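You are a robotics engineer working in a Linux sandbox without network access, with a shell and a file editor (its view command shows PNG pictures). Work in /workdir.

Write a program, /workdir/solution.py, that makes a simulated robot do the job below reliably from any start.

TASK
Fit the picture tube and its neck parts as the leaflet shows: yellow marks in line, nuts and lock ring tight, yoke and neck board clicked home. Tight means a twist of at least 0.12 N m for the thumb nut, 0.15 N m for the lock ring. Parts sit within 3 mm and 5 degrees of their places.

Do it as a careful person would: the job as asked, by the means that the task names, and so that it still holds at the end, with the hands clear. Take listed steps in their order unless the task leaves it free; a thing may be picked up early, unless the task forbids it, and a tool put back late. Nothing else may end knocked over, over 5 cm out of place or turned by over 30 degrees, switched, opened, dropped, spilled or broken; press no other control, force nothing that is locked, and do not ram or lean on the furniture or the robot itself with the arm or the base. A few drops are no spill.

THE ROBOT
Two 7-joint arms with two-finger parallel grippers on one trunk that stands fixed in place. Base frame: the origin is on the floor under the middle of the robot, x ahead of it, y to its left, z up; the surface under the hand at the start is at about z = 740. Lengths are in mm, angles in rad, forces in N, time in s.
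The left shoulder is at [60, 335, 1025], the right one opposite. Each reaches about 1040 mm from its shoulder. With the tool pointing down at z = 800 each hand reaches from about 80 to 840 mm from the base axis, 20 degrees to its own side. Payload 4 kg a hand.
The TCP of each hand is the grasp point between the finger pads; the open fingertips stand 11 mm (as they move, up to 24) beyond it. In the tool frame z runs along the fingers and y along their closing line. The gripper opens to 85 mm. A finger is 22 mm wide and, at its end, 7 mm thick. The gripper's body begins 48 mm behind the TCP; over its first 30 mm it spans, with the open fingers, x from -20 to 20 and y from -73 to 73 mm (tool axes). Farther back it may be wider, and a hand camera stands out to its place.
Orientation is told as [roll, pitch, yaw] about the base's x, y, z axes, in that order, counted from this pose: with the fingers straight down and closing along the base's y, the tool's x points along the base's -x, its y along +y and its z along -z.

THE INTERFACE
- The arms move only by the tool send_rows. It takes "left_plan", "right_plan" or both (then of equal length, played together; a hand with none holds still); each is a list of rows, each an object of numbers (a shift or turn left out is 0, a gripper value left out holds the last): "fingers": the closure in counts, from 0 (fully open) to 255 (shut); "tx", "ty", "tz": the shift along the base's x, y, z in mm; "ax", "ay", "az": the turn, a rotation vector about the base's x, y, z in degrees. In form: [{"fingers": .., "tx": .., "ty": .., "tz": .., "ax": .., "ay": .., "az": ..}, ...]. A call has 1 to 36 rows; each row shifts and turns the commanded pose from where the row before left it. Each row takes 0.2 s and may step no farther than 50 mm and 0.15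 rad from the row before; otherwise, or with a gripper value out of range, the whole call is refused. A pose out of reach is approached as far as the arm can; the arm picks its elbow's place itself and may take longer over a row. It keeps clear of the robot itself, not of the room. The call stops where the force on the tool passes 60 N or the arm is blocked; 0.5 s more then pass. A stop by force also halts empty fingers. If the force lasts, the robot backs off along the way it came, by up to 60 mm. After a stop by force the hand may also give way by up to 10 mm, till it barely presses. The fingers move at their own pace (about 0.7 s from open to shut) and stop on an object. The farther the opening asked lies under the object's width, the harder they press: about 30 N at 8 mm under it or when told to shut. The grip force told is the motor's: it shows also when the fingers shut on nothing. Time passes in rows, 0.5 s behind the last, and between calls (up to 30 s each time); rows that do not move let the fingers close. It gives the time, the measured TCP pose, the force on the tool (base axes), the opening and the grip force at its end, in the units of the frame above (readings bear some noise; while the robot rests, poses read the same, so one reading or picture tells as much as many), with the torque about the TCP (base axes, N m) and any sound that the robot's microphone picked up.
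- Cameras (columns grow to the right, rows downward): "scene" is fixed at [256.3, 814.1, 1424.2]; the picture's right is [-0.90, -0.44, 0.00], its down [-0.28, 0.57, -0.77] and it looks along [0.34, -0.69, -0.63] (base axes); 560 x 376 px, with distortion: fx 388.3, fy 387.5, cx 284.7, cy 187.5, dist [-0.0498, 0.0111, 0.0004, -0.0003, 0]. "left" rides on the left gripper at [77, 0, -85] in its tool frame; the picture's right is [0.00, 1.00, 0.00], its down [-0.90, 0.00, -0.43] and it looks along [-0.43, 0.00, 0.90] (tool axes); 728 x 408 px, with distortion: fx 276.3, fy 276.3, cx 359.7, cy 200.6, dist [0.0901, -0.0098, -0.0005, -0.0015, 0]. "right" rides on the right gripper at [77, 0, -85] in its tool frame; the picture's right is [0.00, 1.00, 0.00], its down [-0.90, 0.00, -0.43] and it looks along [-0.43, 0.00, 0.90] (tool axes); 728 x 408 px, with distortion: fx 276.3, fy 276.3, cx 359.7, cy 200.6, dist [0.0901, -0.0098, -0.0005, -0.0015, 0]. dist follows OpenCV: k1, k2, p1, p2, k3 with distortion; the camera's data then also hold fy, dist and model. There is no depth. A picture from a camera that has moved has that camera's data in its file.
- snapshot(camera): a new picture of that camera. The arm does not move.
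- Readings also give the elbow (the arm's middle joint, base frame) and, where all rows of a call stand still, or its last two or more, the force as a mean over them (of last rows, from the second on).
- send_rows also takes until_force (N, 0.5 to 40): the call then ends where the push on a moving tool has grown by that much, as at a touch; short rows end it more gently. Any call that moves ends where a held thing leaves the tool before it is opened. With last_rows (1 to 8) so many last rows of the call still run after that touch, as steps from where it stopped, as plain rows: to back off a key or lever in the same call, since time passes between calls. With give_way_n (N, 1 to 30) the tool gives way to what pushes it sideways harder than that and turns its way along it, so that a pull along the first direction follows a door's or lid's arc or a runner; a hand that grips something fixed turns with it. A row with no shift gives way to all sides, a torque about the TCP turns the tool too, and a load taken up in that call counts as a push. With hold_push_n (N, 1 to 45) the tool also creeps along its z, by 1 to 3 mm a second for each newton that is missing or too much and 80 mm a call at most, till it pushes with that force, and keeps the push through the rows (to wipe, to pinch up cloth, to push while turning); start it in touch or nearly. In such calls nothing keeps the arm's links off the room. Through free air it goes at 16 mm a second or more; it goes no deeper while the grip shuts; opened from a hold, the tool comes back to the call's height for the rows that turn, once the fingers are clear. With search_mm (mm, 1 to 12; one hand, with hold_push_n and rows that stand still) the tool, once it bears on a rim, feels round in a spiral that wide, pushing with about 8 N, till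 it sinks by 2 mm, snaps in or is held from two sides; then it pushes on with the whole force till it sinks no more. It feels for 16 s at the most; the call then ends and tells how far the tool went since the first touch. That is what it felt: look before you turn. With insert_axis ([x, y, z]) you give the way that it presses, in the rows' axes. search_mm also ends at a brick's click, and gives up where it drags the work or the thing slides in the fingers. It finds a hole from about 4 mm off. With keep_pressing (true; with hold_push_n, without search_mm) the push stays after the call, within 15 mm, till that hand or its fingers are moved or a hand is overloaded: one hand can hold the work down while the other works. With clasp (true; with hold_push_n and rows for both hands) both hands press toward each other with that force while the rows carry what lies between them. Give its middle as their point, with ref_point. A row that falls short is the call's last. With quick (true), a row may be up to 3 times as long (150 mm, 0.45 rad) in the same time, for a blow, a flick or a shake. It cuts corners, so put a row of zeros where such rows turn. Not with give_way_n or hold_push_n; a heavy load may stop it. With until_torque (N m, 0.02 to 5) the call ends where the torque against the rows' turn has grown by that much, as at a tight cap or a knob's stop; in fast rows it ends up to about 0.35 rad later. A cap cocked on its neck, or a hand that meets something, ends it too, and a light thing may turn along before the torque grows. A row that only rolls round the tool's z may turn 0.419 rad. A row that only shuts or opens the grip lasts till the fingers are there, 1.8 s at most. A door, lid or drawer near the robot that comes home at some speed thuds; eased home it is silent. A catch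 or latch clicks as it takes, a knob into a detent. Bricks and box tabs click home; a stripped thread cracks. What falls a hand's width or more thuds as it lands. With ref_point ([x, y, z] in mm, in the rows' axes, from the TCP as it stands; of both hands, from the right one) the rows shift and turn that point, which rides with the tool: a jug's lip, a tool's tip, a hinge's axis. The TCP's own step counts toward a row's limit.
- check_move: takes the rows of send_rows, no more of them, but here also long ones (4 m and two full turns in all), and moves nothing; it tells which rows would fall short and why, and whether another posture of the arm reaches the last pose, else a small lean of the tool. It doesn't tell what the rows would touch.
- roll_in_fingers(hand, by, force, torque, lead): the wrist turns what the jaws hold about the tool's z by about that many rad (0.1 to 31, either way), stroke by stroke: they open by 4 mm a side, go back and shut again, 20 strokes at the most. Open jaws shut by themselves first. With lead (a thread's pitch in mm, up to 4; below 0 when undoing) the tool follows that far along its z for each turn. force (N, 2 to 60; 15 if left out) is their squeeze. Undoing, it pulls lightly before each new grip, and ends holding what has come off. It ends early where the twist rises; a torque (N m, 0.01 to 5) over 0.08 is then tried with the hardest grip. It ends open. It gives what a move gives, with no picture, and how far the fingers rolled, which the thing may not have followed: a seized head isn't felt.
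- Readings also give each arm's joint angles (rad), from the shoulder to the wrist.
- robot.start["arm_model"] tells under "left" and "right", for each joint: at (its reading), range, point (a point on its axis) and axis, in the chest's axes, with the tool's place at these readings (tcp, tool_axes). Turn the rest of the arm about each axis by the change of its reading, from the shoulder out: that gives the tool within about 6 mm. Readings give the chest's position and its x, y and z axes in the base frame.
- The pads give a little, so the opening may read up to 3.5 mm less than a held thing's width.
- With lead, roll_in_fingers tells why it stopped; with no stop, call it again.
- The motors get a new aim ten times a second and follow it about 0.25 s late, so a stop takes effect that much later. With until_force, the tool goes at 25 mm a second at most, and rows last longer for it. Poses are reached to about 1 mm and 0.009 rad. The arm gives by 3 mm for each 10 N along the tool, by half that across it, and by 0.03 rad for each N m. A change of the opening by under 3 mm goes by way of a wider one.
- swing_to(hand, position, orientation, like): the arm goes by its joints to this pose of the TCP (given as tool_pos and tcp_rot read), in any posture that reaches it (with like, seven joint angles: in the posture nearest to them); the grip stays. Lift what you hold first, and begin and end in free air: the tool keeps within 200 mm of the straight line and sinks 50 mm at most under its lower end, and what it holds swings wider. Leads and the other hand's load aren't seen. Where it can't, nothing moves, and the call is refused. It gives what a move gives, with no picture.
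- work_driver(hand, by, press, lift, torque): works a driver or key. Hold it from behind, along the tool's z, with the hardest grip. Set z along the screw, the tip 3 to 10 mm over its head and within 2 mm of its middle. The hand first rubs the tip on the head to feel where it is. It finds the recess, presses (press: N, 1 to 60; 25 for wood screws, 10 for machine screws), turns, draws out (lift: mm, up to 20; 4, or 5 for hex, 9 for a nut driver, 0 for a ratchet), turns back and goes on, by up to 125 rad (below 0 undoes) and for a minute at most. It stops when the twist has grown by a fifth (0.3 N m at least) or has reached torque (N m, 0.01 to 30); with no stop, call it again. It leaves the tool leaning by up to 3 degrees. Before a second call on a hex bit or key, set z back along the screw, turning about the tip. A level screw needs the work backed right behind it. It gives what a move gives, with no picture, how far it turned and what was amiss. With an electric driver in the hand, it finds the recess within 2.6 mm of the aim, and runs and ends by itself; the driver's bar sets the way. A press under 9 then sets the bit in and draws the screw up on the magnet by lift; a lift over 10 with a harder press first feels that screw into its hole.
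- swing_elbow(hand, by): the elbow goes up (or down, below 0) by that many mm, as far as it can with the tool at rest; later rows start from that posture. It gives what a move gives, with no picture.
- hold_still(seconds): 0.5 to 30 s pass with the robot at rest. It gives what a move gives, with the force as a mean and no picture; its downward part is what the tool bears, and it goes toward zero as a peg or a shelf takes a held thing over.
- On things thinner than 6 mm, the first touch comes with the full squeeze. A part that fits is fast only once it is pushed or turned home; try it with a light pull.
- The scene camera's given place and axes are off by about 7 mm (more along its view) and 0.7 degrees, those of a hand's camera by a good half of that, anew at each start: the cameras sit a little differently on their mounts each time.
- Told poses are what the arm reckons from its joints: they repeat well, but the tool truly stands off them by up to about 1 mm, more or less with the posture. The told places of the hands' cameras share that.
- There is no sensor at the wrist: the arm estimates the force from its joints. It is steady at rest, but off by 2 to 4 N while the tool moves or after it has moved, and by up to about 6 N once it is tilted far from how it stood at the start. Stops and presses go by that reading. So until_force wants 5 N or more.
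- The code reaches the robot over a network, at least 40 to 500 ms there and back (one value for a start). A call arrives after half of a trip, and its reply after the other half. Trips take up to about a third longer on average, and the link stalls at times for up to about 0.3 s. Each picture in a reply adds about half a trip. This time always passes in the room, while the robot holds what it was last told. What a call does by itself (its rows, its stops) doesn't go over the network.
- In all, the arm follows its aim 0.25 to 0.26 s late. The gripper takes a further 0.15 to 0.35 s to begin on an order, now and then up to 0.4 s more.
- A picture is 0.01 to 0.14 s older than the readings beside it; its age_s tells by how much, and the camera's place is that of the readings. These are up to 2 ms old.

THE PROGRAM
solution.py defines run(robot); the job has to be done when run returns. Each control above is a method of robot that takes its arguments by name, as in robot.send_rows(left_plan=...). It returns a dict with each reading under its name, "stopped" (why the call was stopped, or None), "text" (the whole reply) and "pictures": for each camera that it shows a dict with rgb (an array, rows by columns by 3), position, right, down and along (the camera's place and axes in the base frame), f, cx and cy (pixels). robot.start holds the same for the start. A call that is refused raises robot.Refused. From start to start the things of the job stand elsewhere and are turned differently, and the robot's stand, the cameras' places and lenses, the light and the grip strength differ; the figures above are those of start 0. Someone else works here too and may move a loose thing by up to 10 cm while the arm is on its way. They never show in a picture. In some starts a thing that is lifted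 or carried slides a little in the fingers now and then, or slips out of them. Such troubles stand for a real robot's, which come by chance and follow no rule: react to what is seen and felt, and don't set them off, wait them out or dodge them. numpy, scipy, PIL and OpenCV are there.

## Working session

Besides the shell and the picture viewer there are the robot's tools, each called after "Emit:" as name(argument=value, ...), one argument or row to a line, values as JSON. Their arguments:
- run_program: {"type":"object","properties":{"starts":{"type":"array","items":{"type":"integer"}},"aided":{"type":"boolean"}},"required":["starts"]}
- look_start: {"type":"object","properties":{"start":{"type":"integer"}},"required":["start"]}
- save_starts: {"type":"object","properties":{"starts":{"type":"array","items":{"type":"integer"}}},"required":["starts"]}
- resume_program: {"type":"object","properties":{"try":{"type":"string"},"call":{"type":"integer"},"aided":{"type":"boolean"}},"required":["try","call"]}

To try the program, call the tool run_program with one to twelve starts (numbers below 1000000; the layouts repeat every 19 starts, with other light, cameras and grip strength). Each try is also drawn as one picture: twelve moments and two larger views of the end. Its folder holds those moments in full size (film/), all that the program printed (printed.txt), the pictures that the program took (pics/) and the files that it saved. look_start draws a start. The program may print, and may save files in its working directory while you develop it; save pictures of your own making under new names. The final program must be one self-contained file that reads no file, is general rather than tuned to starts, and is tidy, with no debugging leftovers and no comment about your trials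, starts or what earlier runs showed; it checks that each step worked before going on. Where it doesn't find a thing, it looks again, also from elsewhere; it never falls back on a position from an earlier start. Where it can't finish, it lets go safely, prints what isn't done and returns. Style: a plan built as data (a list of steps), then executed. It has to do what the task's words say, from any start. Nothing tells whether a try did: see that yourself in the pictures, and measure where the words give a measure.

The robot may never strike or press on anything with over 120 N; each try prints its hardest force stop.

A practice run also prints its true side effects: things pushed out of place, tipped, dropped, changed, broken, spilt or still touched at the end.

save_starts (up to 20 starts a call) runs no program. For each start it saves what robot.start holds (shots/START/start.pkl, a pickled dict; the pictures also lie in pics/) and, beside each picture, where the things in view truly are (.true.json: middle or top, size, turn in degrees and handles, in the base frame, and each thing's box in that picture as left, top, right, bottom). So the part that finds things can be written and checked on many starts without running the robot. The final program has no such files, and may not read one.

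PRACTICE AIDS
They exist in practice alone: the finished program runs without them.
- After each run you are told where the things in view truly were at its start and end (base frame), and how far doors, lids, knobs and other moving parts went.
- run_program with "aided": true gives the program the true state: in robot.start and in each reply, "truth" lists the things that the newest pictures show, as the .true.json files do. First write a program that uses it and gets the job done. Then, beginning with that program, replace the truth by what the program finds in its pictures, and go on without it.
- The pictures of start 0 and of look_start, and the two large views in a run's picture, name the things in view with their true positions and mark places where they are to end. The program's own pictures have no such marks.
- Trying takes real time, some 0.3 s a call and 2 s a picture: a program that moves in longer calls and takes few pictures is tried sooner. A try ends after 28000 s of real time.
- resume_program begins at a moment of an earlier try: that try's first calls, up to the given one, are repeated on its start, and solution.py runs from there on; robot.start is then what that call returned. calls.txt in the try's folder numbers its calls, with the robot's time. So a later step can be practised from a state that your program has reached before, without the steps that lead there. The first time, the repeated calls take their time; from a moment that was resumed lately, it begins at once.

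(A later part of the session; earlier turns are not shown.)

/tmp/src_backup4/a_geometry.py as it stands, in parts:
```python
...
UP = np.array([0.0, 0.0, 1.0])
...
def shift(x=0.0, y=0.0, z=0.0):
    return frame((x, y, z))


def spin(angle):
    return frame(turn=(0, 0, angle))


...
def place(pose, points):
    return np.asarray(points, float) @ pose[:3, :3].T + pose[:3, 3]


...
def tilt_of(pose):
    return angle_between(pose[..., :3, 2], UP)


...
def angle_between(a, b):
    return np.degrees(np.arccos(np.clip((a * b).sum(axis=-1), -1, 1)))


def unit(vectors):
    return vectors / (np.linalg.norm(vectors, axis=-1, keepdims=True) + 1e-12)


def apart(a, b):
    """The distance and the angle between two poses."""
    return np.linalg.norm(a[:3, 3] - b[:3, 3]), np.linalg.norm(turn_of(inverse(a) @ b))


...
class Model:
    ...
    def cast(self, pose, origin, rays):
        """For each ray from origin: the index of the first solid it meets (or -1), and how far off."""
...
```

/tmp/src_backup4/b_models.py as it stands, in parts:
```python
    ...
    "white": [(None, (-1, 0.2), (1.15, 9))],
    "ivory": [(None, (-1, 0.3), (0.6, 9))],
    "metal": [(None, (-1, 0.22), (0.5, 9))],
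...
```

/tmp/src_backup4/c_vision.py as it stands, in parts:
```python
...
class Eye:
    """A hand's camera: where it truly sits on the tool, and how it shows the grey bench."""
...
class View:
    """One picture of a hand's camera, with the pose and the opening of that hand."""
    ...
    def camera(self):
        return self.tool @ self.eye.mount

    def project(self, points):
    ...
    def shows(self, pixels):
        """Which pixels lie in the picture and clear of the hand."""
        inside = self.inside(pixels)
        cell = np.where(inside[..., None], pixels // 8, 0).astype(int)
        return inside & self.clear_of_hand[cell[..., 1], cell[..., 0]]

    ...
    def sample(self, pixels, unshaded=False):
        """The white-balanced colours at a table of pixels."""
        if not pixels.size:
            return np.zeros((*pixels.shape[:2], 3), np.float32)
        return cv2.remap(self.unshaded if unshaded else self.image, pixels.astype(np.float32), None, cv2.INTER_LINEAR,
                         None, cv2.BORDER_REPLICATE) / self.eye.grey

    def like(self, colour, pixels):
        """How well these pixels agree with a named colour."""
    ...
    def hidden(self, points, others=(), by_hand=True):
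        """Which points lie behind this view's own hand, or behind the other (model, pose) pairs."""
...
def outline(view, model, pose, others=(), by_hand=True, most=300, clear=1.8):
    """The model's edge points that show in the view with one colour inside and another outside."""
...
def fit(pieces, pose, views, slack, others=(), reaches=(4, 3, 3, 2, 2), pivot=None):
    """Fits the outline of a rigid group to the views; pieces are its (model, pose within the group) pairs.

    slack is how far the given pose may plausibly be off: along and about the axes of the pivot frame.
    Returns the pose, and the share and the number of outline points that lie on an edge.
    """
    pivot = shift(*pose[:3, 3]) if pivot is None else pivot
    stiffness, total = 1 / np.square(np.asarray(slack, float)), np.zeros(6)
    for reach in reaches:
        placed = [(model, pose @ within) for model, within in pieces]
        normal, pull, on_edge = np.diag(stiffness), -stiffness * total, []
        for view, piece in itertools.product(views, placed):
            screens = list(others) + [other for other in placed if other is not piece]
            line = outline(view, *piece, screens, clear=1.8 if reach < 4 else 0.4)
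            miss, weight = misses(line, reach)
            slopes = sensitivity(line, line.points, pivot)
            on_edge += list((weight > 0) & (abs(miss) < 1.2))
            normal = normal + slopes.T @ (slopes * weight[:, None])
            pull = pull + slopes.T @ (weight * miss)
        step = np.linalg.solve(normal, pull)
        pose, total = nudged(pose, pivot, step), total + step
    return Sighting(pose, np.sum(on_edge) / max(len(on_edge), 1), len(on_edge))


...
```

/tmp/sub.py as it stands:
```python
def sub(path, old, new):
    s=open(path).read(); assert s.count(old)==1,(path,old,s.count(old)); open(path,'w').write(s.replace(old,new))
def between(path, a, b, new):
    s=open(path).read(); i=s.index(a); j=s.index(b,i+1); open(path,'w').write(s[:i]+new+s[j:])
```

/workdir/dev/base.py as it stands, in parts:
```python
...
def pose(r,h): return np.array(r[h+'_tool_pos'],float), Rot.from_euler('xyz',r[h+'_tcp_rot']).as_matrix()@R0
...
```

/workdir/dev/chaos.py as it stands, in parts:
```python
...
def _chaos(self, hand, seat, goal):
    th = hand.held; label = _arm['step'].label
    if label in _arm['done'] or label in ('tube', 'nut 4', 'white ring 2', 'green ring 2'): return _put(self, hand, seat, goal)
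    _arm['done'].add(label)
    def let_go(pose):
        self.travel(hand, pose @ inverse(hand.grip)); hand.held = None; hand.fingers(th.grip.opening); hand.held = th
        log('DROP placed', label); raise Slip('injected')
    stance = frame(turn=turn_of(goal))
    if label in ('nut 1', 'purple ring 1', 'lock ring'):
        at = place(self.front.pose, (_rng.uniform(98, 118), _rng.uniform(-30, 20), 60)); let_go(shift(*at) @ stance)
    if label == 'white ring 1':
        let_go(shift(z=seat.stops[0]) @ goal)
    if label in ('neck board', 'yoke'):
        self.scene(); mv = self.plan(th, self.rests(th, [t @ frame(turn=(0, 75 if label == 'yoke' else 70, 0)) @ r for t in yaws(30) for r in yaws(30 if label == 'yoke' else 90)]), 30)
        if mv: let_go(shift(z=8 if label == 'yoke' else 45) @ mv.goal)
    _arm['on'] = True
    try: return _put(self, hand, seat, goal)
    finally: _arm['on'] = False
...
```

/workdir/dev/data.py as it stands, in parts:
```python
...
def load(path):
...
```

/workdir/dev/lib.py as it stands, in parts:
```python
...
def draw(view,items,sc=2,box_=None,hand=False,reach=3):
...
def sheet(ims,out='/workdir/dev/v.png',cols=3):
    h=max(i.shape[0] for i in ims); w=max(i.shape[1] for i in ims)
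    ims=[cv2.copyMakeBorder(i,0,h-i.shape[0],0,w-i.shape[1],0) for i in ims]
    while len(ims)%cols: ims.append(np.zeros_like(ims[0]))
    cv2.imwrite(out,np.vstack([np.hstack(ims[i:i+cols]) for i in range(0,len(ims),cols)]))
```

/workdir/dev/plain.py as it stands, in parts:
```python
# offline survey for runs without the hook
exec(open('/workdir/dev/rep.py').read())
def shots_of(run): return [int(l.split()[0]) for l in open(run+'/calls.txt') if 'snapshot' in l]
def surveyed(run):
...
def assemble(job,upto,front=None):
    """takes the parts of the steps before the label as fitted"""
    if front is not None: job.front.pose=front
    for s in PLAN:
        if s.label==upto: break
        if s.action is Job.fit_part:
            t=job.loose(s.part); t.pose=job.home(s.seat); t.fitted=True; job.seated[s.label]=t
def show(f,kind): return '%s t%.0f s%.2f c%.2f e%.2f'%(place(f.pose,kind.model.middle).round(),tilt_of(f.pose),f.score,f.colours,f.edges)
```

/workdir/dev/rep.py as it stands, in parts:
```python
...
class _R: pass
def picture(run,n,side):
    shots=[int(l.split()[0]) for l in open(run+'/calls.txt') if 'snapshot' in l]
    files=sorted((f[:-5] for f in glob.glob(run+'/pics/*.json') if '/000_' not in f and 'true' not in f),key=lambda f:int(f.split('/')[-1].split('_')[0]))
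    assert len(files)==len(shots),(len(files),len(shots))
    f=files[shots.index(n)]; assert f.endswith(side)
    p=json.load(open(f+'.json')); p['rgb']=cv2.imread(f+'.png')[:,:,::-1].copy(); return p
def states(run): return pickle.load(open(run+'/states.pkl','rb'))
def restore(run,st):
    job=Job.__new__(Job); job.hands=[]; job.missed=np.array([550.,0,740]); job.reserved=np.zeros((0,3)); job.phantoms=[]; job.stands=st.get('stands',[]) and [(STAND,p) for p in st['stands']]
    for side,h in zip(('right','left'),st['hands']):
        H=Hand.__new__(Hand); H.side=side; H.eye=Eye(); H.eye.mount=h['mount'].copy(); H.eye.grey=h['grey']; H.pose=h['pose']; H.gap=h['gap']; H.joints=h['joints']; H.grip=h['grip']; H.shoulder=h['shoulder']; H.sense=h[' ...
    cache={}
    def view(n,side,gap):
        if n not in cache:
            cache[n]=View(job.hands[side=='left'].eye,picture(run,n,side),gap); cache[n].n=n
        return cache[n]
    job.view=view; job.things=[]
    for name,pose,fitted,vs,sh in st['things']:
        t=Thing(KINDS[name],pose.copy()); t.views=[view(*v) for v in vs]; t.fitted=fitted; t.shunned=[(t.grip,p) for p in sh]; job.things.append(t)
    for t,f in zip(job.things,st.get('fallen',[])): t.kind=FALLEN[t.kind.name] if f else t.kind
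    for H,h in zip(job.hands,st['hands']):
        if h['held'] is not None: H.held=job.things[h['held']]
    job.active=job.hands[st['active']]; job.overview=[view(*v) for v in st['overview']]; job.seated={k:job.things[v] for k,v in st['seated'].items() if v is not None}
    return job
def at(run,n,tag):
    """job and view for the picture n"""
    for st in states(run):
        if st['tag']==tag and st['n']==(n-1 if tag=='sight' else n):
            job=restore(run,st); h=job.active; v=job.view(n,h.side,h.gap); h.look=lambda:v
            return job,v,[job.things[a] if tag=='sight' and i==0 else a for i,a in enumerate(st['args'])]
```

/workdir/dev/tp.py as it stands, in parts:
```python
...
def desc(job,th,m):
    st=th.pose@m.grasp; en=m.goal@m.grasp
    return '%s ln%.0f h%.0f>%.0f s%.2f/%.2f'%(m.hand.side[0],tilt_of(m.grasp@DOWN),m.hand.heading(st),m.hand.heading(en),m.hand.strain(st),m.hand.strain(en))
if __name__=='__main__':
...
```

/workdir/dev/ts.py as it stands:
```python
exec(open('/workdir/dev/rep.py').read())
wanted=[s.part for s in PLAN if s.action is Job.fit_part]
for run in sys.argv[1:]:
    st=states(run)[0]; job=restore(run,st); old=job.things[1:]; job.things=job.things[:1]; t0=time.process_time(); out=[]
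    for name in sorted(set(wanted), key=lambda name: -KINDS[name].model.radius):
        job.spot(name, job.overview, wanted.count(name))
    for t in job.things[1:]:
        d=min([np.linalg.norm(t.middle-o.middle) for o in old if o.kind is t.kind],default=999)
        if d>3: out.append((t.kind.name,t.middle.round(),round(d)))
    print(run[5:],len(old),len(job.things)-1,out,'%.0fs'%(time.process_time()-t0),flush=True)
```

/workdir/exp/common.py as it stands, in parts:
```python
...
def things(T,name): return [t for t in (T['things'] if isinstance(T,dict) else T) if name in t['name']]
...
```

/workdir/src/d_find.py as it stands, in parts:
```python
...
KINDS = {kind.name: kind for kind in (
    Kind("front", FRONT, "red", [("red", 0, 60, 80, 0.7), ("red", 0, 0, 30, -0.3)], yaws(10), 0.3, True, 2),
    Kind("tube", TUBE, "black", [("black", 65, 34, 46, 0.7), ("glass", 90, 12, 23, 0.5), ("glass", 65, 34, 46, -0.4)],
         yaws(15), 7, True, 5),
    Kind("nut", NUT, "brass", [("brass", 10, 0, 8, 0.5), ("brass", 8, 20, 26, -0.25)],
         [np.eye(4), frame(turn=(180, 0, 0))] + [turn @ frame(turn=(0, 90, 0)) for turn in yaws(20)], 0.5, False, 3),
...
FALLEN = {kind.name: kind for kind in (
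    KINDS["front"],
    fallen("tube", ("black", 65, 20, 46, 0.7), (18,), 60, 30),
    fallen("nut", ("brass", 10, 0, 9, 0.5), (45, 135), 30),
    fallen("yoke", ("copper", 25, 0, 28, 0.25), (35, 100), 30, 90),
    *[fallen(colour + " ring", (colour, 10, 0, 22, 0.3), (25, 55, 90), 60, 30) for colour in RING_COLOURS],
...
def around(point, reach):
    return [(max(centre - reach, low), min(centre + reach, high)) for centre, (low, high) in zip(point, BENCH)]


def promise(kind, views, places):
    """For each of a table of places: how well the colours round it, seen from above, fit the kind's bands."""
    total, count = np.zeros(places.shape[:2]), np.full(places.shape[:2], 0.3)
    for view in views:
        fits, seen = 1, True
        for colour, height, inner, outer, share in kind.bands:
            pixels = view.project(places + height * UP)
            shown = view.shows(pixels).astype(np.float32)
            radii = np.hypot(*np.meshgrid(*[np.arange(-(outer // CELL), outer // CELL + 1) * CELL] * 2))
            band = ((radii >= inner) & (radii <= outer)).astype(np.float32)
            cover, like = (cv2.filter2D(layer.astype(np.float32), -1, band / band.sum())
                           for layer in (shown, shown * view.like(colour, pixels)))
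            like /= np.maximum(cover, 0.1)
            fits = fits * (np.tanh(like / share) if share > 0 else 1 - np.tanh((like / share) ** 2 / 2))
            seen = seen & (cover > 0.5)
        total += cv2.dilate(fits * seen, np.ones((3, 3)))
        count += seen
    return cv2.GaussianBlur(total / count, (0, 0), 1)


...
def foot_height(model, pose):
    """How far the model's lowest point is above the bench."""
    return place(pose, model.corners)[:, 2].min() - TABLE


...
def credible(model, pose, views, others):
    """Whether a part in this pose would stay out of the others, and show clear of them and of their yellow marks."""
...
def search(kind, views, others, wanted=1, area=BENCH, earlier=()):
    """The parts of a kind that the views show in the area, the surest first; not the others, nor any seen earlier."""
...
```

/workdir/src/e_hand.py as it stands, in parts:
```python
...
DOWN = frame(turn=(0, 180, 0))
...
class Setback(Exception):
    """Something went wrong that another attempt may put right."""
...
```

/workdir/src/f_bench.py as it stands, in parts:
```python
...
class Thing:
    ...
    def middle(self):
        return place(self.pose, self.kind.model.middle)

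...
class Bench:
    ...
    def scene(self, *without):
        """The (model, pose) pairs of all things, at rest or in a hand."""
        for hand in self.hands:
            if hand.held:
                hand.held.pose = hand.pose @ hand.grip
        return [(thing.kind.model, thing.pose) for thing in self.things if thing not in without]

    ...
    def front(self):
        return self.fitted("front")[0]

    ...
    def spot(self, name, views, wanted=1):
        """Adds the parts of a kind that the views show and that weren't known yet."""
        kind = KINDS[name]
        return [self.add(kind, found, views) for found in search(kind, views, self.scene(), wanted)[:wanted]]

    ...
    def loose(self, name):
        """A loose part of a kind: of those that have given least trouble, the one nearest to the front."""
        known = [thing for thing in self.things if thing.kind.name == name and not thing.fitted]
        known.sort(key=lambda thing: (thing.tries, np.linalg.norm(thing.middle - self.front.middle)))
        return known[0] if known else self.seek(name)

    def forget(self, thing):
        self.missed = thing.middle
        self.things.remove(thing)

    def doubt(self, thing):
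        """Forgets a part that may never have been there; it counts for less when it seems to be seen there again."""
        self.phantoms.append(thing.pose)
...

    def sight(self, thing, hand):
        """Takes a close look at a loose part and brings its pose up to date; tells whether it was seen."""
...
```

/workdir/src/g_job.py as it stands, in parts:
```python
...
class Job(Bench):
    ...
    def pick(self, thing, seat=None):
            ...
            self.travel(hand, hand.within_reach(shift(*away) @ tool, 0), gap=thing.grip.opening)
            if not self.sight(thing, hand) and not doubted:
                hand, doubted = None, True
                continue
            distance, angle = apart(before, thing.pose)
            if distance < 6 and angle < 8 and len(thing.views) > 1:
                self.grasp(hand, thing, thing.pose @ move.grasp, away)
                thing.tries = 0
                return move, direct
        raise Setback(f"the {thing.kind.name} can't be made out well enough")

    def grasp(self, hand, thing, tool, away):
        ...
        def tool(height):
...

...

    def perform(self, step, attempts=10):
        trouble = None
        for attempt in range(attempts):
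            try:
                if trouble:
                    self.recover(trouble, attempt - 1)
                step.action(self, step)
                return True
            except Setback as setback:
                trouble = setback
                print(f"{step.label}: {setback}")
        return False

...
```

View /workdir/dev/v.png

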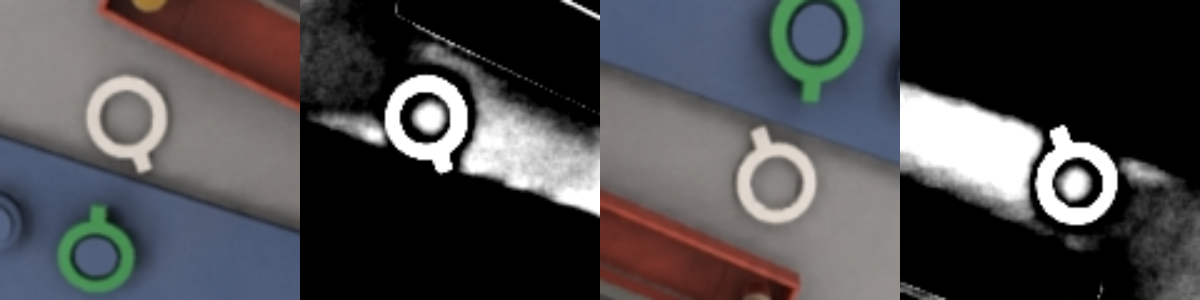

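```bash
cd /workdir; cat > /tmp/t4.py <<'EOF'
exec(open('/workdir/dev/rep.py').read())
out=[]
ring=np.array([(17.8*np.cos(a),17.8*np.sin(a),4) for a in np.linspace(0,2*np.pi,36,endpoint=False)])
for run in sorted(glob.glob('runs/0[12]*')):
    try: sts=states(run)
    except Exception: continue
    if not sts or 'overview' not in sts[0] or sts[0]['n']<10: continue
    row={}
    try:
        for i,st in enumerate(sts[:-1]):
            if st['tag'] not in('sight','held','seated') and i: continue
            nxt=sts[i+1]
            if i==0:
                job=restore(run,st); todo=[('over',v,t) for t in job.things if t.kind.name=='white ring' for v in t.views]
            else:
                k=st['hands'][st['active']]['held'] if st['tag']=='held' else st['args'][0] if st['tag']=='sight' else st['args'][1]
                if k is None or st['things'][k][0]!='white ring' or len(nxt['things'])!=len(st['things']): continue
                job=restore(run,nxt); h=job.active
                n=st['n']+(st['tag']!='held'); job.scene()
                t=job.things[k]; H=st['hands'][st['active']]
                if st['tag']=='held': t.pose=H['pose']@nxt['hands'][st['active']]['grip']
                todo=[(st['tag'],job.view(n,['right','left'][st['active']],H['gap']),t)]
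            for tag,v,t in todo:
                p=place(t.pose,ring); q=v.project(p); ok=v.shows(q)&~v.hidden(p,job.scene(t))
                if ok.sum()<8: continue
                b=v.sample(q[ok][None],True)[0].max(axis=1); row.setdefault(tag,[]).append(np.percentile(b,25))
        print(run[5:],[int(h['grey'].max()) for h in sts[0]['hands']],{k:'%.2f/%.2f'%(min(x),np.median(x)) for k,x in row.items()},flush=True)
    except Exception as e: print(run,'x',repr(e)[:50])
EOF
timeout 550 python3 /tmp/t4.py
```

```text
016_start13 [149, 149] {}
016_start3 [169, 142] {}
016_start4 [140, 159] {}
016_start7 [156, 149] {}
017_start1 [135, 161] {}
017_start13 [149, 149] {}
017_start15 [180, 177] {}
017_start16 [148, 152] {}
017_start3 [169, 143] {}
017_start4 [141, 152] {}
017_start7 [155, 141] {}
017_start9 [150, 163] {}
019_start20 [161, 180] {'over': '1.67/1.99'}
019_start44 [137, 156] {'over': '2.01/2.10', 'sight': '1.33/1.86', 'held': '1.22/1.52', 'seated': '1.51/1.51'}
020_start39 [164, 155] {'over': '1.65/1.80', 'sight': '1.83/1.98', 'held': '1.18/1.28', 'seated': '1.43/1.65'}
020_start63 [140, 159] {'over': '1.97/2.11', 'sight': '2.04/2.30', 'held': '1.22/1.43', 'seated': '1.56/1.60'}
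021_start30 [134, 186] {'over': '1.62/1.89', 'sight': '1.90/2.04', 'held': '1.32/1.48', 'seated': '1.52/1.53'}
021_start32 [151, 151] {'over': '1.94/2.05', 'sight': '2.12/2.33', 'held': '1.22/1.39', 'seated': '1.38/1.50'}
021_start35 [132, 155] {'over': '1.76/2.10', 'sight': '2.00/2.20', 'held': '1.36/1.43', 'seated': '1.75/1.81'}
021_start41 [152, 184] {'over': '1.86/2.07', 'sight': '2.04/2.15', 'held': '1.15/1.33', 'seated': '1.54/1.57'}
022_start38 [192, 144] {'over': '1.68/1.82', 'sight': '1.86/1.86'}
022_start40 [168, 171] {'over': '1.54/1.74', 'sight': '1.85/1.85'}
022_start42 [149, 153] {'over': '1.77/1.86', 'sight': '1.88/1.88'}
022_start43 [135, 137] {'over': '1.88/2.11', 'sight': '1.84/1.84'}
022_start45 [135, 167] {'over': '1.73/2.00', 'sight': '1.94/1.94'}
022_start46 [151, 149] {'over': '1.77/1.95', 'sight': '1.91/1.91'}
023_start4 [140, 160] {'over': '1.86/2.15'}
023_start7 [155, 141] {'over': '1.85/2.00', 'sight': '1.76/2.06'}
024_start4 [140, 160] {'over': '1.84/2.15', 'sight': '1.60/2.01', 'held': '1.30/1.31', 'seated': '1.56/1.59'}
024_start7 [155, 141] {'over': '1.86/1.99', 'sight': '0.37/2.03', 'held': '1.27/1.37', 'seated': '1.68/1.82'}
025_start80 [158, 151] {'over': '1.72/1.81', 'sight': '1.75/1.88', 'held': '1.29/1.50', 'seated': '1.57/1.59'}
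025_start81 [115, 133] {'over': '2.00/2.35', 'sight': '2.11/2.33', 'held': '1.24/1.46', 'seated': '1.51/1.88'}
025_start87 [149, 146] {'over': '1.89/2.18', 'sight': '1.65/2.28', 'held': '1.42/1.45', 'seated': '1.57/1.57'}
025_start91 [181, 169] {'over': '1.58/1.94', 'sight': '1.64/1.64', 'held': '1.39/1.48'}
028_start76 [161, 181] {'over': '1.55/1.93', 'sight': '1.88/2.08', 'held': '1.10/1.25', 'seated': '1.53/1.66'}
028_start78 [117, 159] {'over': '1.62/2.00', 'sight': '1.86/1.93', 'held': '1.52/1.59', 'seated': '1.55/1.71'}
028_start83 [155, 117] {'over': '1.75/1.89'}
028_start84 [132, 143] {'over': '1.81/2.06', 'sight': '1.93/2.13', 'held': '1.47/1.51', 'seated': '1.66/1.68'}
029_start85 [150, 158] {'over': '1.80/1.87', 'sight': '1.90/2.08', 'held': '1.32/1.56', 'seated': '1.65/1.66'}
029_start86 [149, 162] {'over': '1.58/2.01', 'sight': '1.84/1.91', 'held': '1.11/1.21', 'seated': '1.69/1.72'}
029_start88 [157, 140] {'over': '1.84/2.16', 'sight': '2.07/2.20', 'held': '1.44/1.49', 'seated': '1.52/1.56'}
029_start90 [173, 161] {'over': '1.52/1.82', 'sight': '2.01/2.19', 'held': '1.39/1.51', 'seated': '1.49/1.51'}
```

```bash
cd /workdir; sed -i 's/b=v.sample(q\[ok\]\[None\],True)/b=v.sample(q[ok][None],False)/; s/glob.glob(.runs\/0\[12\]\*.)/glob.glob("runs\/02*")/' /tmp/t4.py; timeout 550 python3 /tmp/t4.py | cut -c1-95; grep -l 'white ring slipped' runs/0[23]*/printed.txt runs/0[23]*/log.txt 2>/dev/null
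```

```text
020_start39 [164, 155] {'over': '1.53/1.58', 'sight': '1.58/1.58', 'held': '0.85/1.01', 'seated
020_start63 [140, 159] {'over': '1.57/1.62', 'sight': '1.46/1.62', 'held': '0.97/1.03', 'seated
021_start30 [134, 186] {'over': '1.44/1.62', 'sight': '1.65/1.70', 'held': '0.86/1.02', 'seated
021_start32 [151, 151] {'over': '1.56/1.61', 'sight': '1.52/1.52', 'held': '0.79/0.99', 'seated
021_start35 [132, 155] {'over': '1.69/1.74', 'sight': '1.65/1.68', 'held': '1.16/1.22', 'seated
021_start41 [152, 184] {'over': '1.49/1.68', 'sight': '1.42/1.50', 'held': '1.00/1.12', 'seated
022_start38 [192, 144] {'over': '1.38/1.38', 'sight': '1.69/1.69'}
022_start40 [168, 171] {'over': '1.41/1.54', 'sight': '1.54/1.54'}
022_start42 [149, 153] {'over': '1.72/1.77', 'sight': '1.66/1.66'}
022_start43 [135, 137] {'over': '1.77/1.85', 'sight': '1.78/1.78'}
022_start45 [135, 167] {'over': '1.56/1.81', 'sight': '1.57/1.57'}
022_start46 [151, 149] {'over': '1.67/1.84', 'sight': '1.68/1.68'}
023_start4 [140, 160] {'over': '1.54/1.76'}
023_start7 [155, 141] {'over': '1.66/1.75', 'sight': '1.19/1.71'}
024_start4 [140, 160] {'over': '1.50/1.76', 'sight': '1.04/1.55', 'held': '0.87/0.96', 'seated'
024_start7 [155, 141] {'over': '1.66/1.76', 'sight': '0.24/1.51', 'held': '0.96/1.07', 'seated'
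025_start80 [158, 151] {'over': '1.60/1.64', 'sight': '1.67/1.67', 'held': '0.91/1.18', 'seated
025_start81 [115, 133] {'over': '1.75/1.88', 'sight': '1.68/1.82', 'held': '1.06/1.12', 'seated
025_start87 [149, 146] {'over': '1.53/1.77', 'sight': '1.07/1.61', 'held': '0.99/1.04', 'seated
025_start91 [181, 169] {'over': '1.28/1.46', 'sight': '1.57/1.57', 'held': '1.35/1.39'}
028_start76 [161, 181] {'over': '1.45/1.54', 'sight': '1.42/1.50', 'held': '0.85/0.92', 'seated
028_start78 [117, 159] {'over': '1.51/1.61', 'sight': '1.84/1.84', 'held': '1.20/1.31', 'seated
028_start83 [155, 117] {'over': '1.73/1.74'}
028_start84 [132, 143] {'over': '1.65/1.87', 'sight': '1.62/1.66', 'held': '1.11/1.21', 'seated
029_start85 [150, 158] {'over': '1.59/1.66', 'sight': '1.50/1.55', 'held': '1.00/1.12', 'seated
029_start86 [149, 162] {'over': '1.43/1.77', 'sight': '1.83/1.84', 'held': '0.91/0.93', 'seated
029_start88 [157, 140] {'over': '1.55/1.63', 'sight': '1.55/1.61', 'held': '0.95/1.05', 'seated
029_start90 [173, 161] {'over': '1.51/1.51', 'sight': '1.49/1.56', 'held': '0.91/1.01', 'seated
runs/021_start32/printed.txt
runs/024_start7/printed.txt
runs/025_start87/printed.txt
runs/027_start87/printed.txt
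runs/032_start100/printed.txt
runs/021_start32/log.txt
runs/024_start7/log.txt
runs/025_start87/log.txt
runs/027_start87/log.txt
```

```bash
cd /workdir; cp -r src /tmp/src_v1; cat > /tmp/e2.py <<'EOF'
exec(open('/tmp/sub.py').read())
sub('src/b_models.py', '''    "ivory": [''', '''    "lit white": [(None, (-1, 0.2), (1.22, 9))],
    "ivory": [''')
sub('src/d_find.py', '''            pixels = view.project(places + height * UP)
''', '''            pixels, tone = view.project(places + height * UP), "lit white" if colour == "white" else colour
''')
sub('src/d_find.py', 'shown * view.like(colour, pixels)', 'shown * view.like(tone, pixels)')
sub('src/c_vision.py', 'np.sum(on_edge) / max(len(on_edge), 1)', 'np.sum(on_edge) / max(len(on_edge), 20)')
EOF
python3 /tmp/e2.py; cat > /tmp/t3.py <<'EOF'
exec(open('/workdir/dev/plain.py').read())
run='runs/032_start100'; job=surveyed(run)
print([(t.kind.name,t.middle.round().tolist()) for t in job.things if 'white' in t.kind.name])
assemble(job,'white ring 2',shift(563.3,-47,740)@spin(83.4)); job.forget(job.loose('white ring'))
views=[job.view(441,'right',85),job.view(439,'right',85)]
at_=np.array([507,-183.]); name='white ring'
print('usual',[show(f,KINDS[name]) for f in search(KINDS[name],views,job.scene(),area=around(at_,220))])
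print('fallen',[show(f,KINDS[name]) for f in search(FALLEN[name],views,job.scene(),area=around(at_,220),earlier=job.overview)])
for n in [n for n in shots_of(run) if 443<=n<=519 and n not in (471,473,475)]:
    v=job.view(n,'right',40); c=place(v.tool,(0,0,80))
    print(n,[show(f,KINDS[name]) for f in search(FALLEN[name],[v],job.scene(),area=around(c,140)) if f.score>0.6],
          [show(f,KINDS[name]) for f in search(FALLEN[name],[v],job.scene(),area=around(c,140),earlier=job.overview) if f.score>0.6],flush=True)
EOF
timeout 570 python3 /tmp/t3.py
```

```text
[('white ring', [382.0, -252.0, 756.0]), ('white ring', [441.0, -351.0, 758.0])]
usual ['[ 500. -186.  742.] t0 s0.97 c0.97 e1.00']
fallen ['[ 500. -186.  742.] t0 s0.97 c0.97 e1.00']
443 [] []
445 ['[ 305. -310.  758.] t108 s0.74 c0.88 e0.68'] ['[ 308. -292.  763.] t108 s0.73 c0.85 e0.71']
447 ['[ 325. -496.  760.] t69 s0.69 c0.93 e0.48', '[ 306. -477.  786.] t95 s0.67 c0.91 e0.49', '[ 450. -499.  765.] t104 s0.65 c0.96 e0.35'] ['[ 430. -502.  766.] t67 s0.63 c0.92 e0.37']
449 ['[ 310. -535.  769.] t104 s0.74 c0.92 e0.61', '[ 360. -483.  775.] t103 s0.69 c0.95 e0.46'] ['[ 313. -532.  780.] t106 s0.78 c0.93 e0.67', '[ 358. -483.  776.] t104 s0.76 c0.95 e0.60']
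451 ['[ 413. -481.  776.] t71 s0.75 c0.93 e0.61', '[ 341. -464.  761.] t27 s0.70 c0.87 e0.62', '[ 385. -486.  764.] t71 s0.70 c0.91 e0.52'] []
453 ['[ 345. -474.  755.] t32 s0.77 c0.81 e0.90', '[ 327. -452.  753.] t27 s0.65 c0.88 e0.48'] []
455 [] []
457 ['[ 338. -391.  755.] t21 s0.63 c0.94 e0.35'] []
459 ['[ 318. -327.  762.] t51 s0.74 c0.82 e0.81'] ['[ 318. -327.  762.] t51 s0.74 c0.82 e0.81']
461 ['[ 332. -451.  764.] t95 s0.70 c0.85 e0.66'] ['[ 332. -451.  764.] t95 s0.70 c0.85 e0.66']
463 ['[ 323. -323.  765.] t48 s0.85 c0.92 e0.85', '[ 313. -200.  756.] t49 s0.74 c0.93 e0.60', '[ 333. -212.  772.] t37 s0.71 c0.88 e0.62'] ['[ 328. -249.  771.] t49 s0.84 c0.90 e0.87', '[ 333. -212.  772.] t37 s0.71 c0.88 e0.62']
477 ['[ 284. -435.  769.] t97 s0.62 c0.79 e0.57', '[ 321. -270.  760.] t10 s0.60 c0.79 e0.53'] ['[ 275. -411.  774.] t74 s0.62 c0.78 e0.58']
479 ['[ 317. -464.  747.] t12 s0.60 c0.78 e0.54'] ['[ 448. -457.  748.] t13 s0.73 c0.79 e0.85', '[ 317. -464.  747.] t12 s0.60 c0.78 e0.54']
481 [] []
483 ['[ 337. -389.  774.] t39 s0.90 c0.96 e0.88', '[ 528. -510.  781.] t63 s0.72 c0.97 e0.49'] ['[ 337. -389.  774.] t39 s0.90 c0.96 e0.88', '[ 528. -510.  781.] t63 s0.72 c0.97 e0.49']
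485 ['[ 291. -296.  753.] t20 s0.62 c0.82 e0.51'] []
487 ['[ 312. -189.  761.] t59 s0.78 c0.85 e0.82'] ['[ 319. -238.  771.] t60 s0.83 c0.89 e0.88']
489 ['[ 311. -300.  763.] t66 s0.91 c0.98 e0.86'] []
491 ['[ 331. -478.  774.] t48 s0.83 c0.90 e0.84'] ['[ 315. -455.  757.] t47 s0.86 c0.90 e0.90']
493 ['[ 308. -534.  768.] t96 s0.65 c0.80 e0.62'] []
495 ['[ 303. -346.  759.] t109 s0.77 c0.82 e0.88'] ['[ 308. -315.  761.] t109 s0.77 c0.84 e0.83', '[ 303. -343.  758.] t109 s0.75 c0.86 e0.74']
497 ['[ 277. -283.  759.] t47 s0.61 c0.82 e0.48'] ['[ 285. -283.  780.] t57 s0.64 c0.75 e0.72']
499 ['[ 385. -470.  771.] t54 s0.63 c0.91 e0.40'] ['[ 295. -296.  765.] t97 s0.61 c0.81 e0.51']
501 [] ['[ 296. -431.  765.] t46 s0.62 c0.86 e0.44']
503 ['[ 323. -486.  759.] t44 s0.85 c0.94 e0.79'] ['[ 323. -486.  759.] t44 s0.85 c0.94 e0.79']
505 ['[ 319. -569.  756.] t36 s0.93 c0.95 e0.96'] ['[ 400. -513.  758.] t40 s0.66 c0.93 e0.41']
507 ['[ 336. -471.  753.] t26 s0.74 c0.76 e0.95'] []
509 ['[ 306. -394.  777.] t61 s0.69 c0.82 e0.68', '[ 310. -457.  769.] t51 s0.64 c0.75 e0.71'] ['[ 306. -394.  777.] t61 s0.69 c0.82 e0.68']
511 ['[ 320. -398.  761.] t48 s0.87 c0.94 e0.84', '[ 330. -203.  778.] t107 s0.72 c0.92 e0.57'] ['[ 320. -398.  761.] t48 s0.87 c0.94 e0.84', '[ 320. -189.  762.] t112 s0.81 c0.94 e0.73']
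513 ['[ 325. -268.  767.] t49 s0.91 c0.94 e0.95'] ['[ 321. -269.  761.] t46 s0.70 c0.93 e0.50']
515 ['[ 306. -353.  756.] t44 s0.61 c0.84 e0.47', '[ 333. -459.  755.] t23 s0.60 c0.76 e0.58'] []
517 ['[ 320. -394.  760.] t47 s0.84 c0.89 e0.90'] ['[ 320. -394.  760.] t47 s0.84 c0.89 e0.90']
519 [] []
```

```bash
cd /workdir; cat > /tmp/e3.py <<'EOF'
exec(open('/tmp/sub.py').read())
between('src/d_find.py','def credible(','    points = place(pose, np.r_[[solid', '''def credible(model, pose, views, others):
    """Whether a part in this pose would stay out of the others, and show its colours clear of them and their marks."""
    def unclear(view):
        origin = view.camera[:3, 3]
        rays = unit(points - origin)
        marks = [other.colours[other.cast(at, origin, rays)[0]] == "yellow" for other, at in others]
        own = model.colours[model.cast(pose, origin, rays)[0]]
        return np.any(marks + [view.hidden(points, others, by_hand=False), own == "clear"], axis=0)[own != ""].mean()

''')
EOF
python3 /tmp/e3.py; cat > /tmp/t3.py <<'EOF'
exec(open('/workdir/dev/plain.py').read())
run='runs/032_start100'; job=surveyed(run)
assemble(job,'white ring 2',shift(563.3,-47,740)@spin(83.4)); job.forget(job.loose('white ring'))
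name='white ring'; kind=FALLEN[name]; ims=[]
for n in [n for n in shots_of(run) if 443<=n<=519 and n not in (471,473,475)]:
    v=job.view(n,'right',40); c=place(v.tool,(0,0,80))
    for f in search(kind,[v],job.scene(),area=around(c,140)):
        if f.score>0.6:
            print(n,show(f,kind),'face',round(angle_between(f.pose[:3,2],unit(v.camera[:3,3]-f.pose[:3,3]))),'foot',round(foot_height(kind.model,f.pose)),flush=True)
            ims.append(draw(v,[(kind.model,f.pose)],250))
if ims: sheet(ims[:15],cols=5)
EOF
timeout 570 python3 /tmp/t3.py
```

```text
445 [ 305. -310.  758.] t108 s0.74 c0.88 e0.68 face 83 foot 0
447 [ 467. -501.  767.] t71 s0.62 c0.91 e0.37 face 81 foot 3
449 [ 310. -535.  769.] t104 s0.74 c0.92 e0.61 face 83 foot 9
453 [ 345. -474.  755.] t32 s0.77 c0.81 e0.90 face 87 foot 0
463 [ 323. -323.  765.] t48 s0.85 c0.92 e0.85 face 86 foot 10
463 [ 313. -200.  756.] t49 s0.74 c0.93 e0.60 face 87 foot 0
463 [ 333. -212.  772.] t37 s0.71 c0.88 e0.62 face 81 foot 15
477 [ 284. -435.  769.] t97 s0.62 c0.79 e0.57 face 82 foot 5
477 [ 321. -270.  760.] t10 s0.60 c0.79 e0.53 face 30 foot 15
479 [ 317. -464.  747.] t12 s0.60 c0.78 e0.54 face 85 foot 0
483 [ 337. -389.  774.] t39 s0.90 c0.96 e0.88 face 74 foot 16
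483 [ 528. -510.  781.] t63 s0.72 c0.97 e0.49 face 82 foot 17
485 [ 291. -296.  753.] t20 s0.62 c0.82 e0.51 face 84 foot 3
487 [ 312. -189.  761.] t59 s0.78 c0.85 e0.82 face 85 foot 0
489 [ 311. -330.  768.] t110 s0.80 c0.90 e0.78 face 85 foot 7
489 [ 315. -432.  766.] t65 s0.74 c0.84 e0.76 face 84 foot 9
491 [ 484. -486.  762.] t104 s0.64 c0.88 e0.45 face 84 foot 0
493 [ 308. -534.  768.] t96 s0.65 c0.80 e0.62 face 72 foot 9
497 [ 277. -283.  759.] t47 s0.61 c0.82 e0.48 face 81 foot 0
503 [ 326. -487.  762.] t44 s0.91 c0.93 e0.96 face 86 foot 3
505 [ 316. -366.  766.] t27 s0.63 c0.85 e0.48 face 86 foot 15
507 [ 336. -471.  753.] t26 s0.74 c0.76 e0.95 face 87 foot 0
509 [ 306. -394.  777.] t61 s0.69 c0.82 e0.68 face 79 foot 15
509 [ 310. -457.  769.] t51 s0.64 c0.75 e0.71 face 83 foot 8
511 [ 310. -193.  757.] t49 s0.81 c0.83 e0.95 face 87 foot 0
511 [ 328. -415.  774.] t49 s0.74 c0.86 e0.73 face 84 foot 19
511 [ 330. -203.  778.] t107 s0.72 c0.92 e0.57 face 74 foot 18
513 [ 325. -268.  767.] t49 s0.91 c0.94 e0.95 face 86 foot 7
515 [ 306. -353.  756.] t44 s0.61 c0.84 e0.47 face 88 foot 0
515 [ 333. -459.  755.] t23 s0.60 c0.76 e0.58 face 86 foot 6
```

View /workdir/dev/v.png

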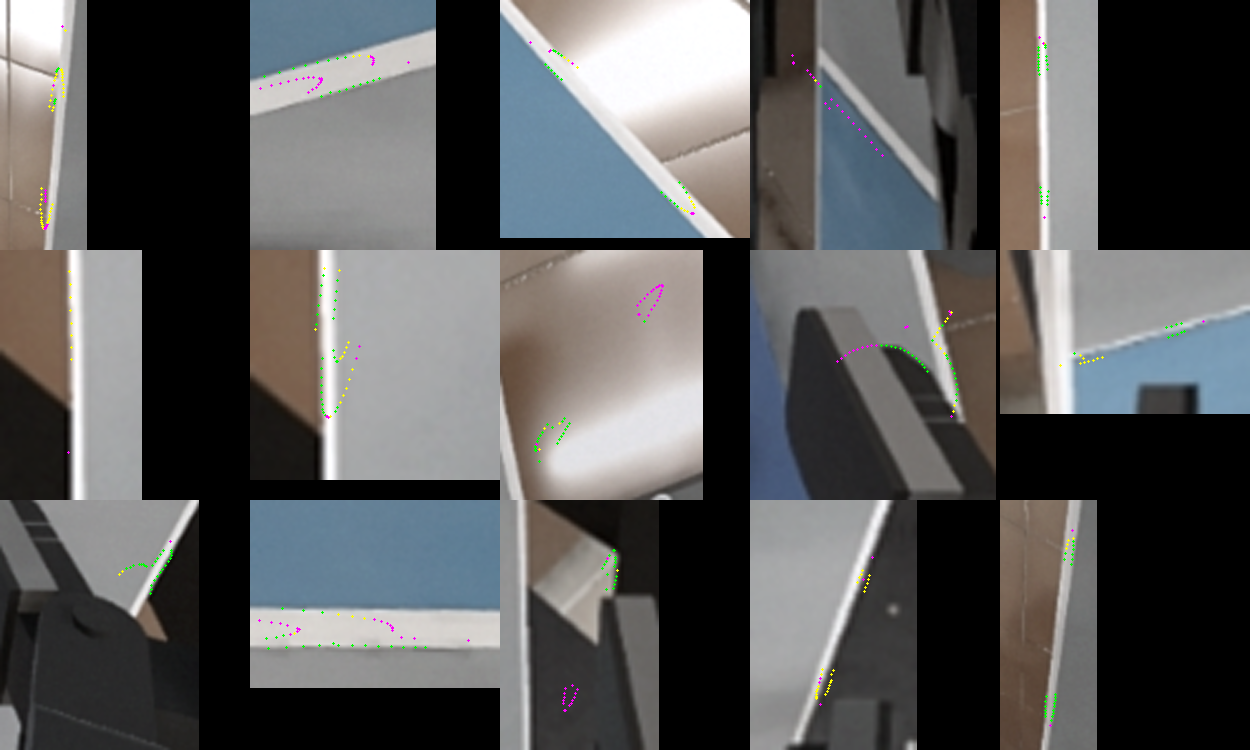

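```bash
cd /workdir; cat > /tmp/e4.py <<'EOF'
exec(open('/tmp/sub.py').read())
between('src/d_find.py','def credible(','    points = place(pose, np.r_[[solid', '''def credible(model, pose, views, others):
    """Whether a part in this pose would stay out of the others, and show clear of them and of their yellow marks.

    A white ring has to show its face as well: edge on, any white line looks like it.
    """
    def unclear(view):
        origin = view.camera[:3, 3]
        if "white" in model.colours and angle_between(pose[:3, 2], unit(origin - pose[:3, 3])) > 66:
            return 1
        marks = [other.colours[other.cast(at, origin, unit(points - origin))[0]] == "yellow" for other, at in others]
        return np.any(marks + [view.hidden(points, others, by_hand=False)], axis=0).mean()

''')
sub('src/g_job.py','''                return move, direct
        raise Setback(f"the {thing.kind.name} can't be made out well enough")''','''                return move, direct
        self.doubt(thing)
        raise Setback(f"the {thing.kind.name} can't be made out well enough")''')
EOF
python3 /tmp/e4.py; (timeout 570 python3 /tmp/t3.py > /tmp/o3.txt 2>&1 &) ; cat > /tmp/t5.py <<'EOF'
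# all logged close looks at white rings, and the surveys: are they found as before?
exec(open('/workdir/dev/rep.py').read())
for run in sorted(glob.glob('runs/02[0-9]*')):
    try: sts=states(run)
    except Exception: continue
    if not sts or sts[0]['n']<10: continue
    job=restore(run,sts[0]); old=[t for t in job.things if t.kind.name=='white ring']
    if not old: continue
    job.things=[t for t in job.things if t not in old]; new=job.spot('white ring',job.overview,2)
    out=[round(min(np.linalg.norm(t.middle-o.middle) for o in old)) for t in new]; diffs=[]
    for i,st in enumerate(sts[:-1]):
        if st['tag']=='sight' and st['things'][st['args'][0]][0]=='white ring':
            job,v,a=at(run,st['n']+1,'sight'); ok=job.sight(a[0],job.active); nxt=sts[i+1]; k=st['args'][0]
            same=len(nxt['things'])==len(st['things'])
            d=apart(a[0].pose,nxt['things'][k][1]) if same else (99,99)
            diffs.append('.' if ok and d[0]<1.5 and d[1]<3 else '(%d %s %.0f %.0f)'%(st['n']+1,ok,*d))
    print(run[5:],out,''.join(diffs),flush=True)
EOF
timeout 560 python3 /tmp/t5.py; cat /tmp/o3.txt
```

```text
020_start39 [0, 0] ....
020_start63 [0, 0] ....
021_start30 [0, 0] ....
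021_start32 [0, 0] ...(360 True 367 18)..
021_start35 [0, 0] ....
021_start41 [0, 0] ....
022_start38 [0, 0] .(159 True 99 99)
022_start40 [0, 0] .(157 True 99 99)
022_start42 [0, 0] .(155 True 99 99)
022_start43 [0, 0] .(149 True 99 99)
022_start45 [0, 0] .(154 True 99 99)
022_start46 [0, 0] .(152 True 99 99)
023_start4 [0, 0] 
023_start7 [0, 0] ..(369 True 146 88)(380 True 2 8).
024_start4 [0, 0] .(624 True 372 96)....
024_start7 [0, 0] .(263 True 108 180)(276 True 1 5)(278 True 24 20)....
025_start80 [0, 0] ....
025_start81 [0, 0] ....
025_start87 [0, 0] .(451 True 90 169)................
025_start91 [0, 0] ..
028_start76 [0, 0] ....
028_start78 [0, 0] ....
028_start83 [0, 0] 
028_start84 [0, 0] ....
029_start85 [0, 0] ....
029_start86 [0, 0] ....
029_start88 [0, 0] ....
029_start90 [0, 0] ....
477 [ 321. -270.  760.] t10 s0.60 c0.79 e0.53 face 30 foot 15
```

```bash
cd /workdir; cat > /tmp/t6.py <<'EOF'
exec(open('/workdir/dev/rep.py').read())
run='runs/032_start98'
shots=[int(l.split()[0]) for l in open(run+'/calls.txt') if 'snapshot' in l]
files=sorted((f[:-5] for f in glob.glob(run+'/pics/*.json') if '/000_' not in f and 'true' not in f),key=lambda f:int(f.split('/')[-1].split('_')[0]))
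ims=[]
for n,f in zip(shots,files):
    if n<40 or n>260: continue
    p=json.load(open(f+'.json')); p['rgb']=cv2.imread(f+'.png')[:,:,::-1].copy(); v=View(Eye(),p,50)
    if np.linalg.norm(v.tool[:2,3]-(470,355))<170:
        print(n,f.split('_')[-1][0],v.tool[:3,3].round(),round(tilt_of(v.tool@DOWN)),end=' | ')
        im=cv2.resize(p['rgb'][60:340,200:520,::-1],None,fx=0.78,fy=0.78,interpolation=cv2.INTER_AREA); cv2.putText(im,str(n),(5,20),0,0.7,(0,255,255),2); ims.append(im)
sheet(ims[:20],cols=5)
EOF
python3 /tmp/t6.py
```

```text
122 l [470. 353. 856.] 0 | 124 l [484. 359. 791.] 35 | 130 l [470. 353. 857.] 0 | 132 l [476. 356. 793.] 15 | 139 l [470. 354. 856.] 0 | 141 l [468. 340. 795.] 21 | 155 l [470. 354. 856.] 0 | 158 r [402. 240. 857.] 0 | 160 r [466. 335. 797.] 38 | 171 l [471. 352. 856.] 0 | 173 l [ 472.  353. 1019.] 0 | 175 l [ 472.  353. 1019.] 0 | 178 r [403. 240. 856.] 0 | 180 r [465. 339. 796.] 38 | 
```

View /workdir/dev/v.png

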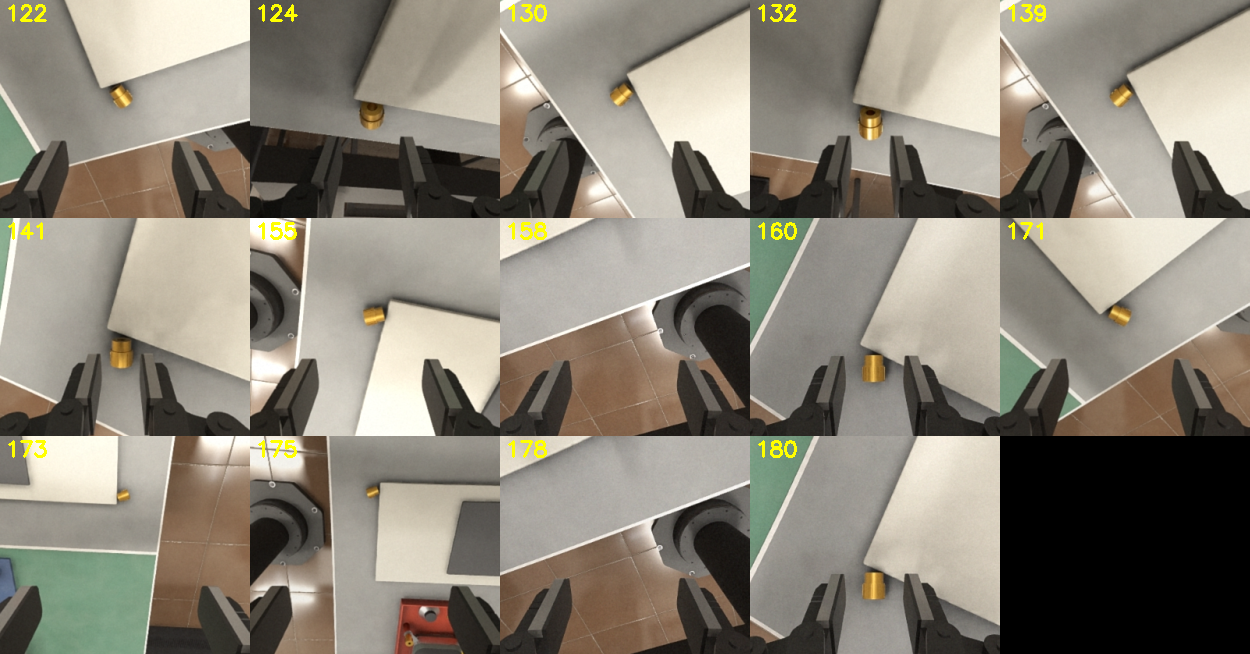

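```bash
cd /workdir; cat > /tmp/e5.py <<'EOF'
exec(open('/tmp/sub.py').read())
sub('src/f_bench.py','''        """A loose part of a kind: of those that have given least trouble, the one nearest to the front."""
''','''        """A loose part of a kind: of those that have given least trouble, the one nearest to the front."""
        for thing in [thing for thing in self.things if thing.tries > 5]:
            self.doubt(thing)
''')
sub('src/g_job.py','attempts=10','attempts=15')
EOF
python3 /tmp/e5.py; awk 'length>120' src/*.py; cat > /tmp/t7.py <<'EOF'
exec(open('/workdir/dev/rep.py').read())
import collections
_fit=fit; seen=[]
def fit(*a,**k):
    r=_fit(*a,**k); seen.append(r.count); return r
low=collections.defaultdict(list)
for run in sys.argv[1:]:
    sts=states(run)
    for st in sts:
        if st['tag'] not in('held','seated','sight'): continue
        job=restore(run,st); h=job.active; seen.clear()
        try: v=job.view(st['n']+(st['tag']!='held'),h.side,h.gap)
        except Exception: continue
        if st['tag']=='held': t=h.held; job.scene()
        else: t=job.things[st['args'][st['tag']=='seated']]
        n=len(outline(v,t.kind.model,t.pose,job.scene(t)).points); low[st['tag'],t.kind.name].append(n)
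for k,x in sorted(low.items()): print(k,len(x),sorted(x)[:5])
EOF
(timeout 500 python3 dev/ts.py runs/029_start85 runs/028_start83 runs/025_start91 runs/022_start38 runs/028_start76 runs/025_start81 > /tmp/o4.txt 2>&1 &); timeout 500 python3 /tmp/t7.py runs/029_start8? runs/028_start7? runs/025_start8[01] runs/021_start32; cat /tmp/o4.txt
```

```text
('held', 'green ring') 32 [96, 107, 107, 108, 108]
('held', 'lock ring') 16 [154, 158, 158, 159, 160]
('held', 'neck board') 16 [126, 128, 133, 140, 141]
('held', 'nut') 64 [53, 53, 54, 54, 54]
('held', 'purple ring') 32 [107, 108, 108, 109, 109]
('held', 'tube') 16 [152, 152, 155, 156, 157]
('held', 'white ring') 32 [92, 92, 93, 95, 96]
('held', 'yoke') 16 [143, 144, 156, 160, 160]
('seated', 'green ring') 16 [63, 81, 81, 82, 82]
('seated', 'lock ring') 24 [102, 102, 103, 105, 106]
('seated', 'neck board') 8 [193, 202, 204, 228, 229]
('seated', 'nut') 98 [56, 63, 64, 64, 64]
('seated', 'purple ring') 17 [77, 79, 79, 80, 80]
('seated', 'tube') 8 [170, 175, 248, 270, 274]
('seated', 'white ring') 18 [40, 40, 41, 41, 41]
('seated', 'yoke') 8 [95, 95, 118, 143, 152]
('sight', 'green ring') 36 [105, 132, 173, 173, 174]
('sight', 'lock ring') 16 [190, 198, 198, 199, 199]
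('sight', 'neck board') 16 [190, 196, 200, 212, 213]
('sight', 'nut') 65 [33, 64, 68, 70, 70]
('sight', 'purple ring') 32 [174, 174, 174, 174, 174]
('sight', 'tube') 16 [158, 168, 170, 174, 175]
('sight', 'white ring') 34 [117, 118, 120, 121, 125]
('sight', 'yoke') 18 [96, 123, 133, 136, 140]
029_start85 14 14 [] 28s
028_start83 14 14 [('nut', array([363.,  -1., 749.]), 286)] 17s
025_start91 14 14 [] 17s
022_start38 14 14 [] 20s
028_start76 14 14 [] 16s
025_start81 14 14 [] 17s
```

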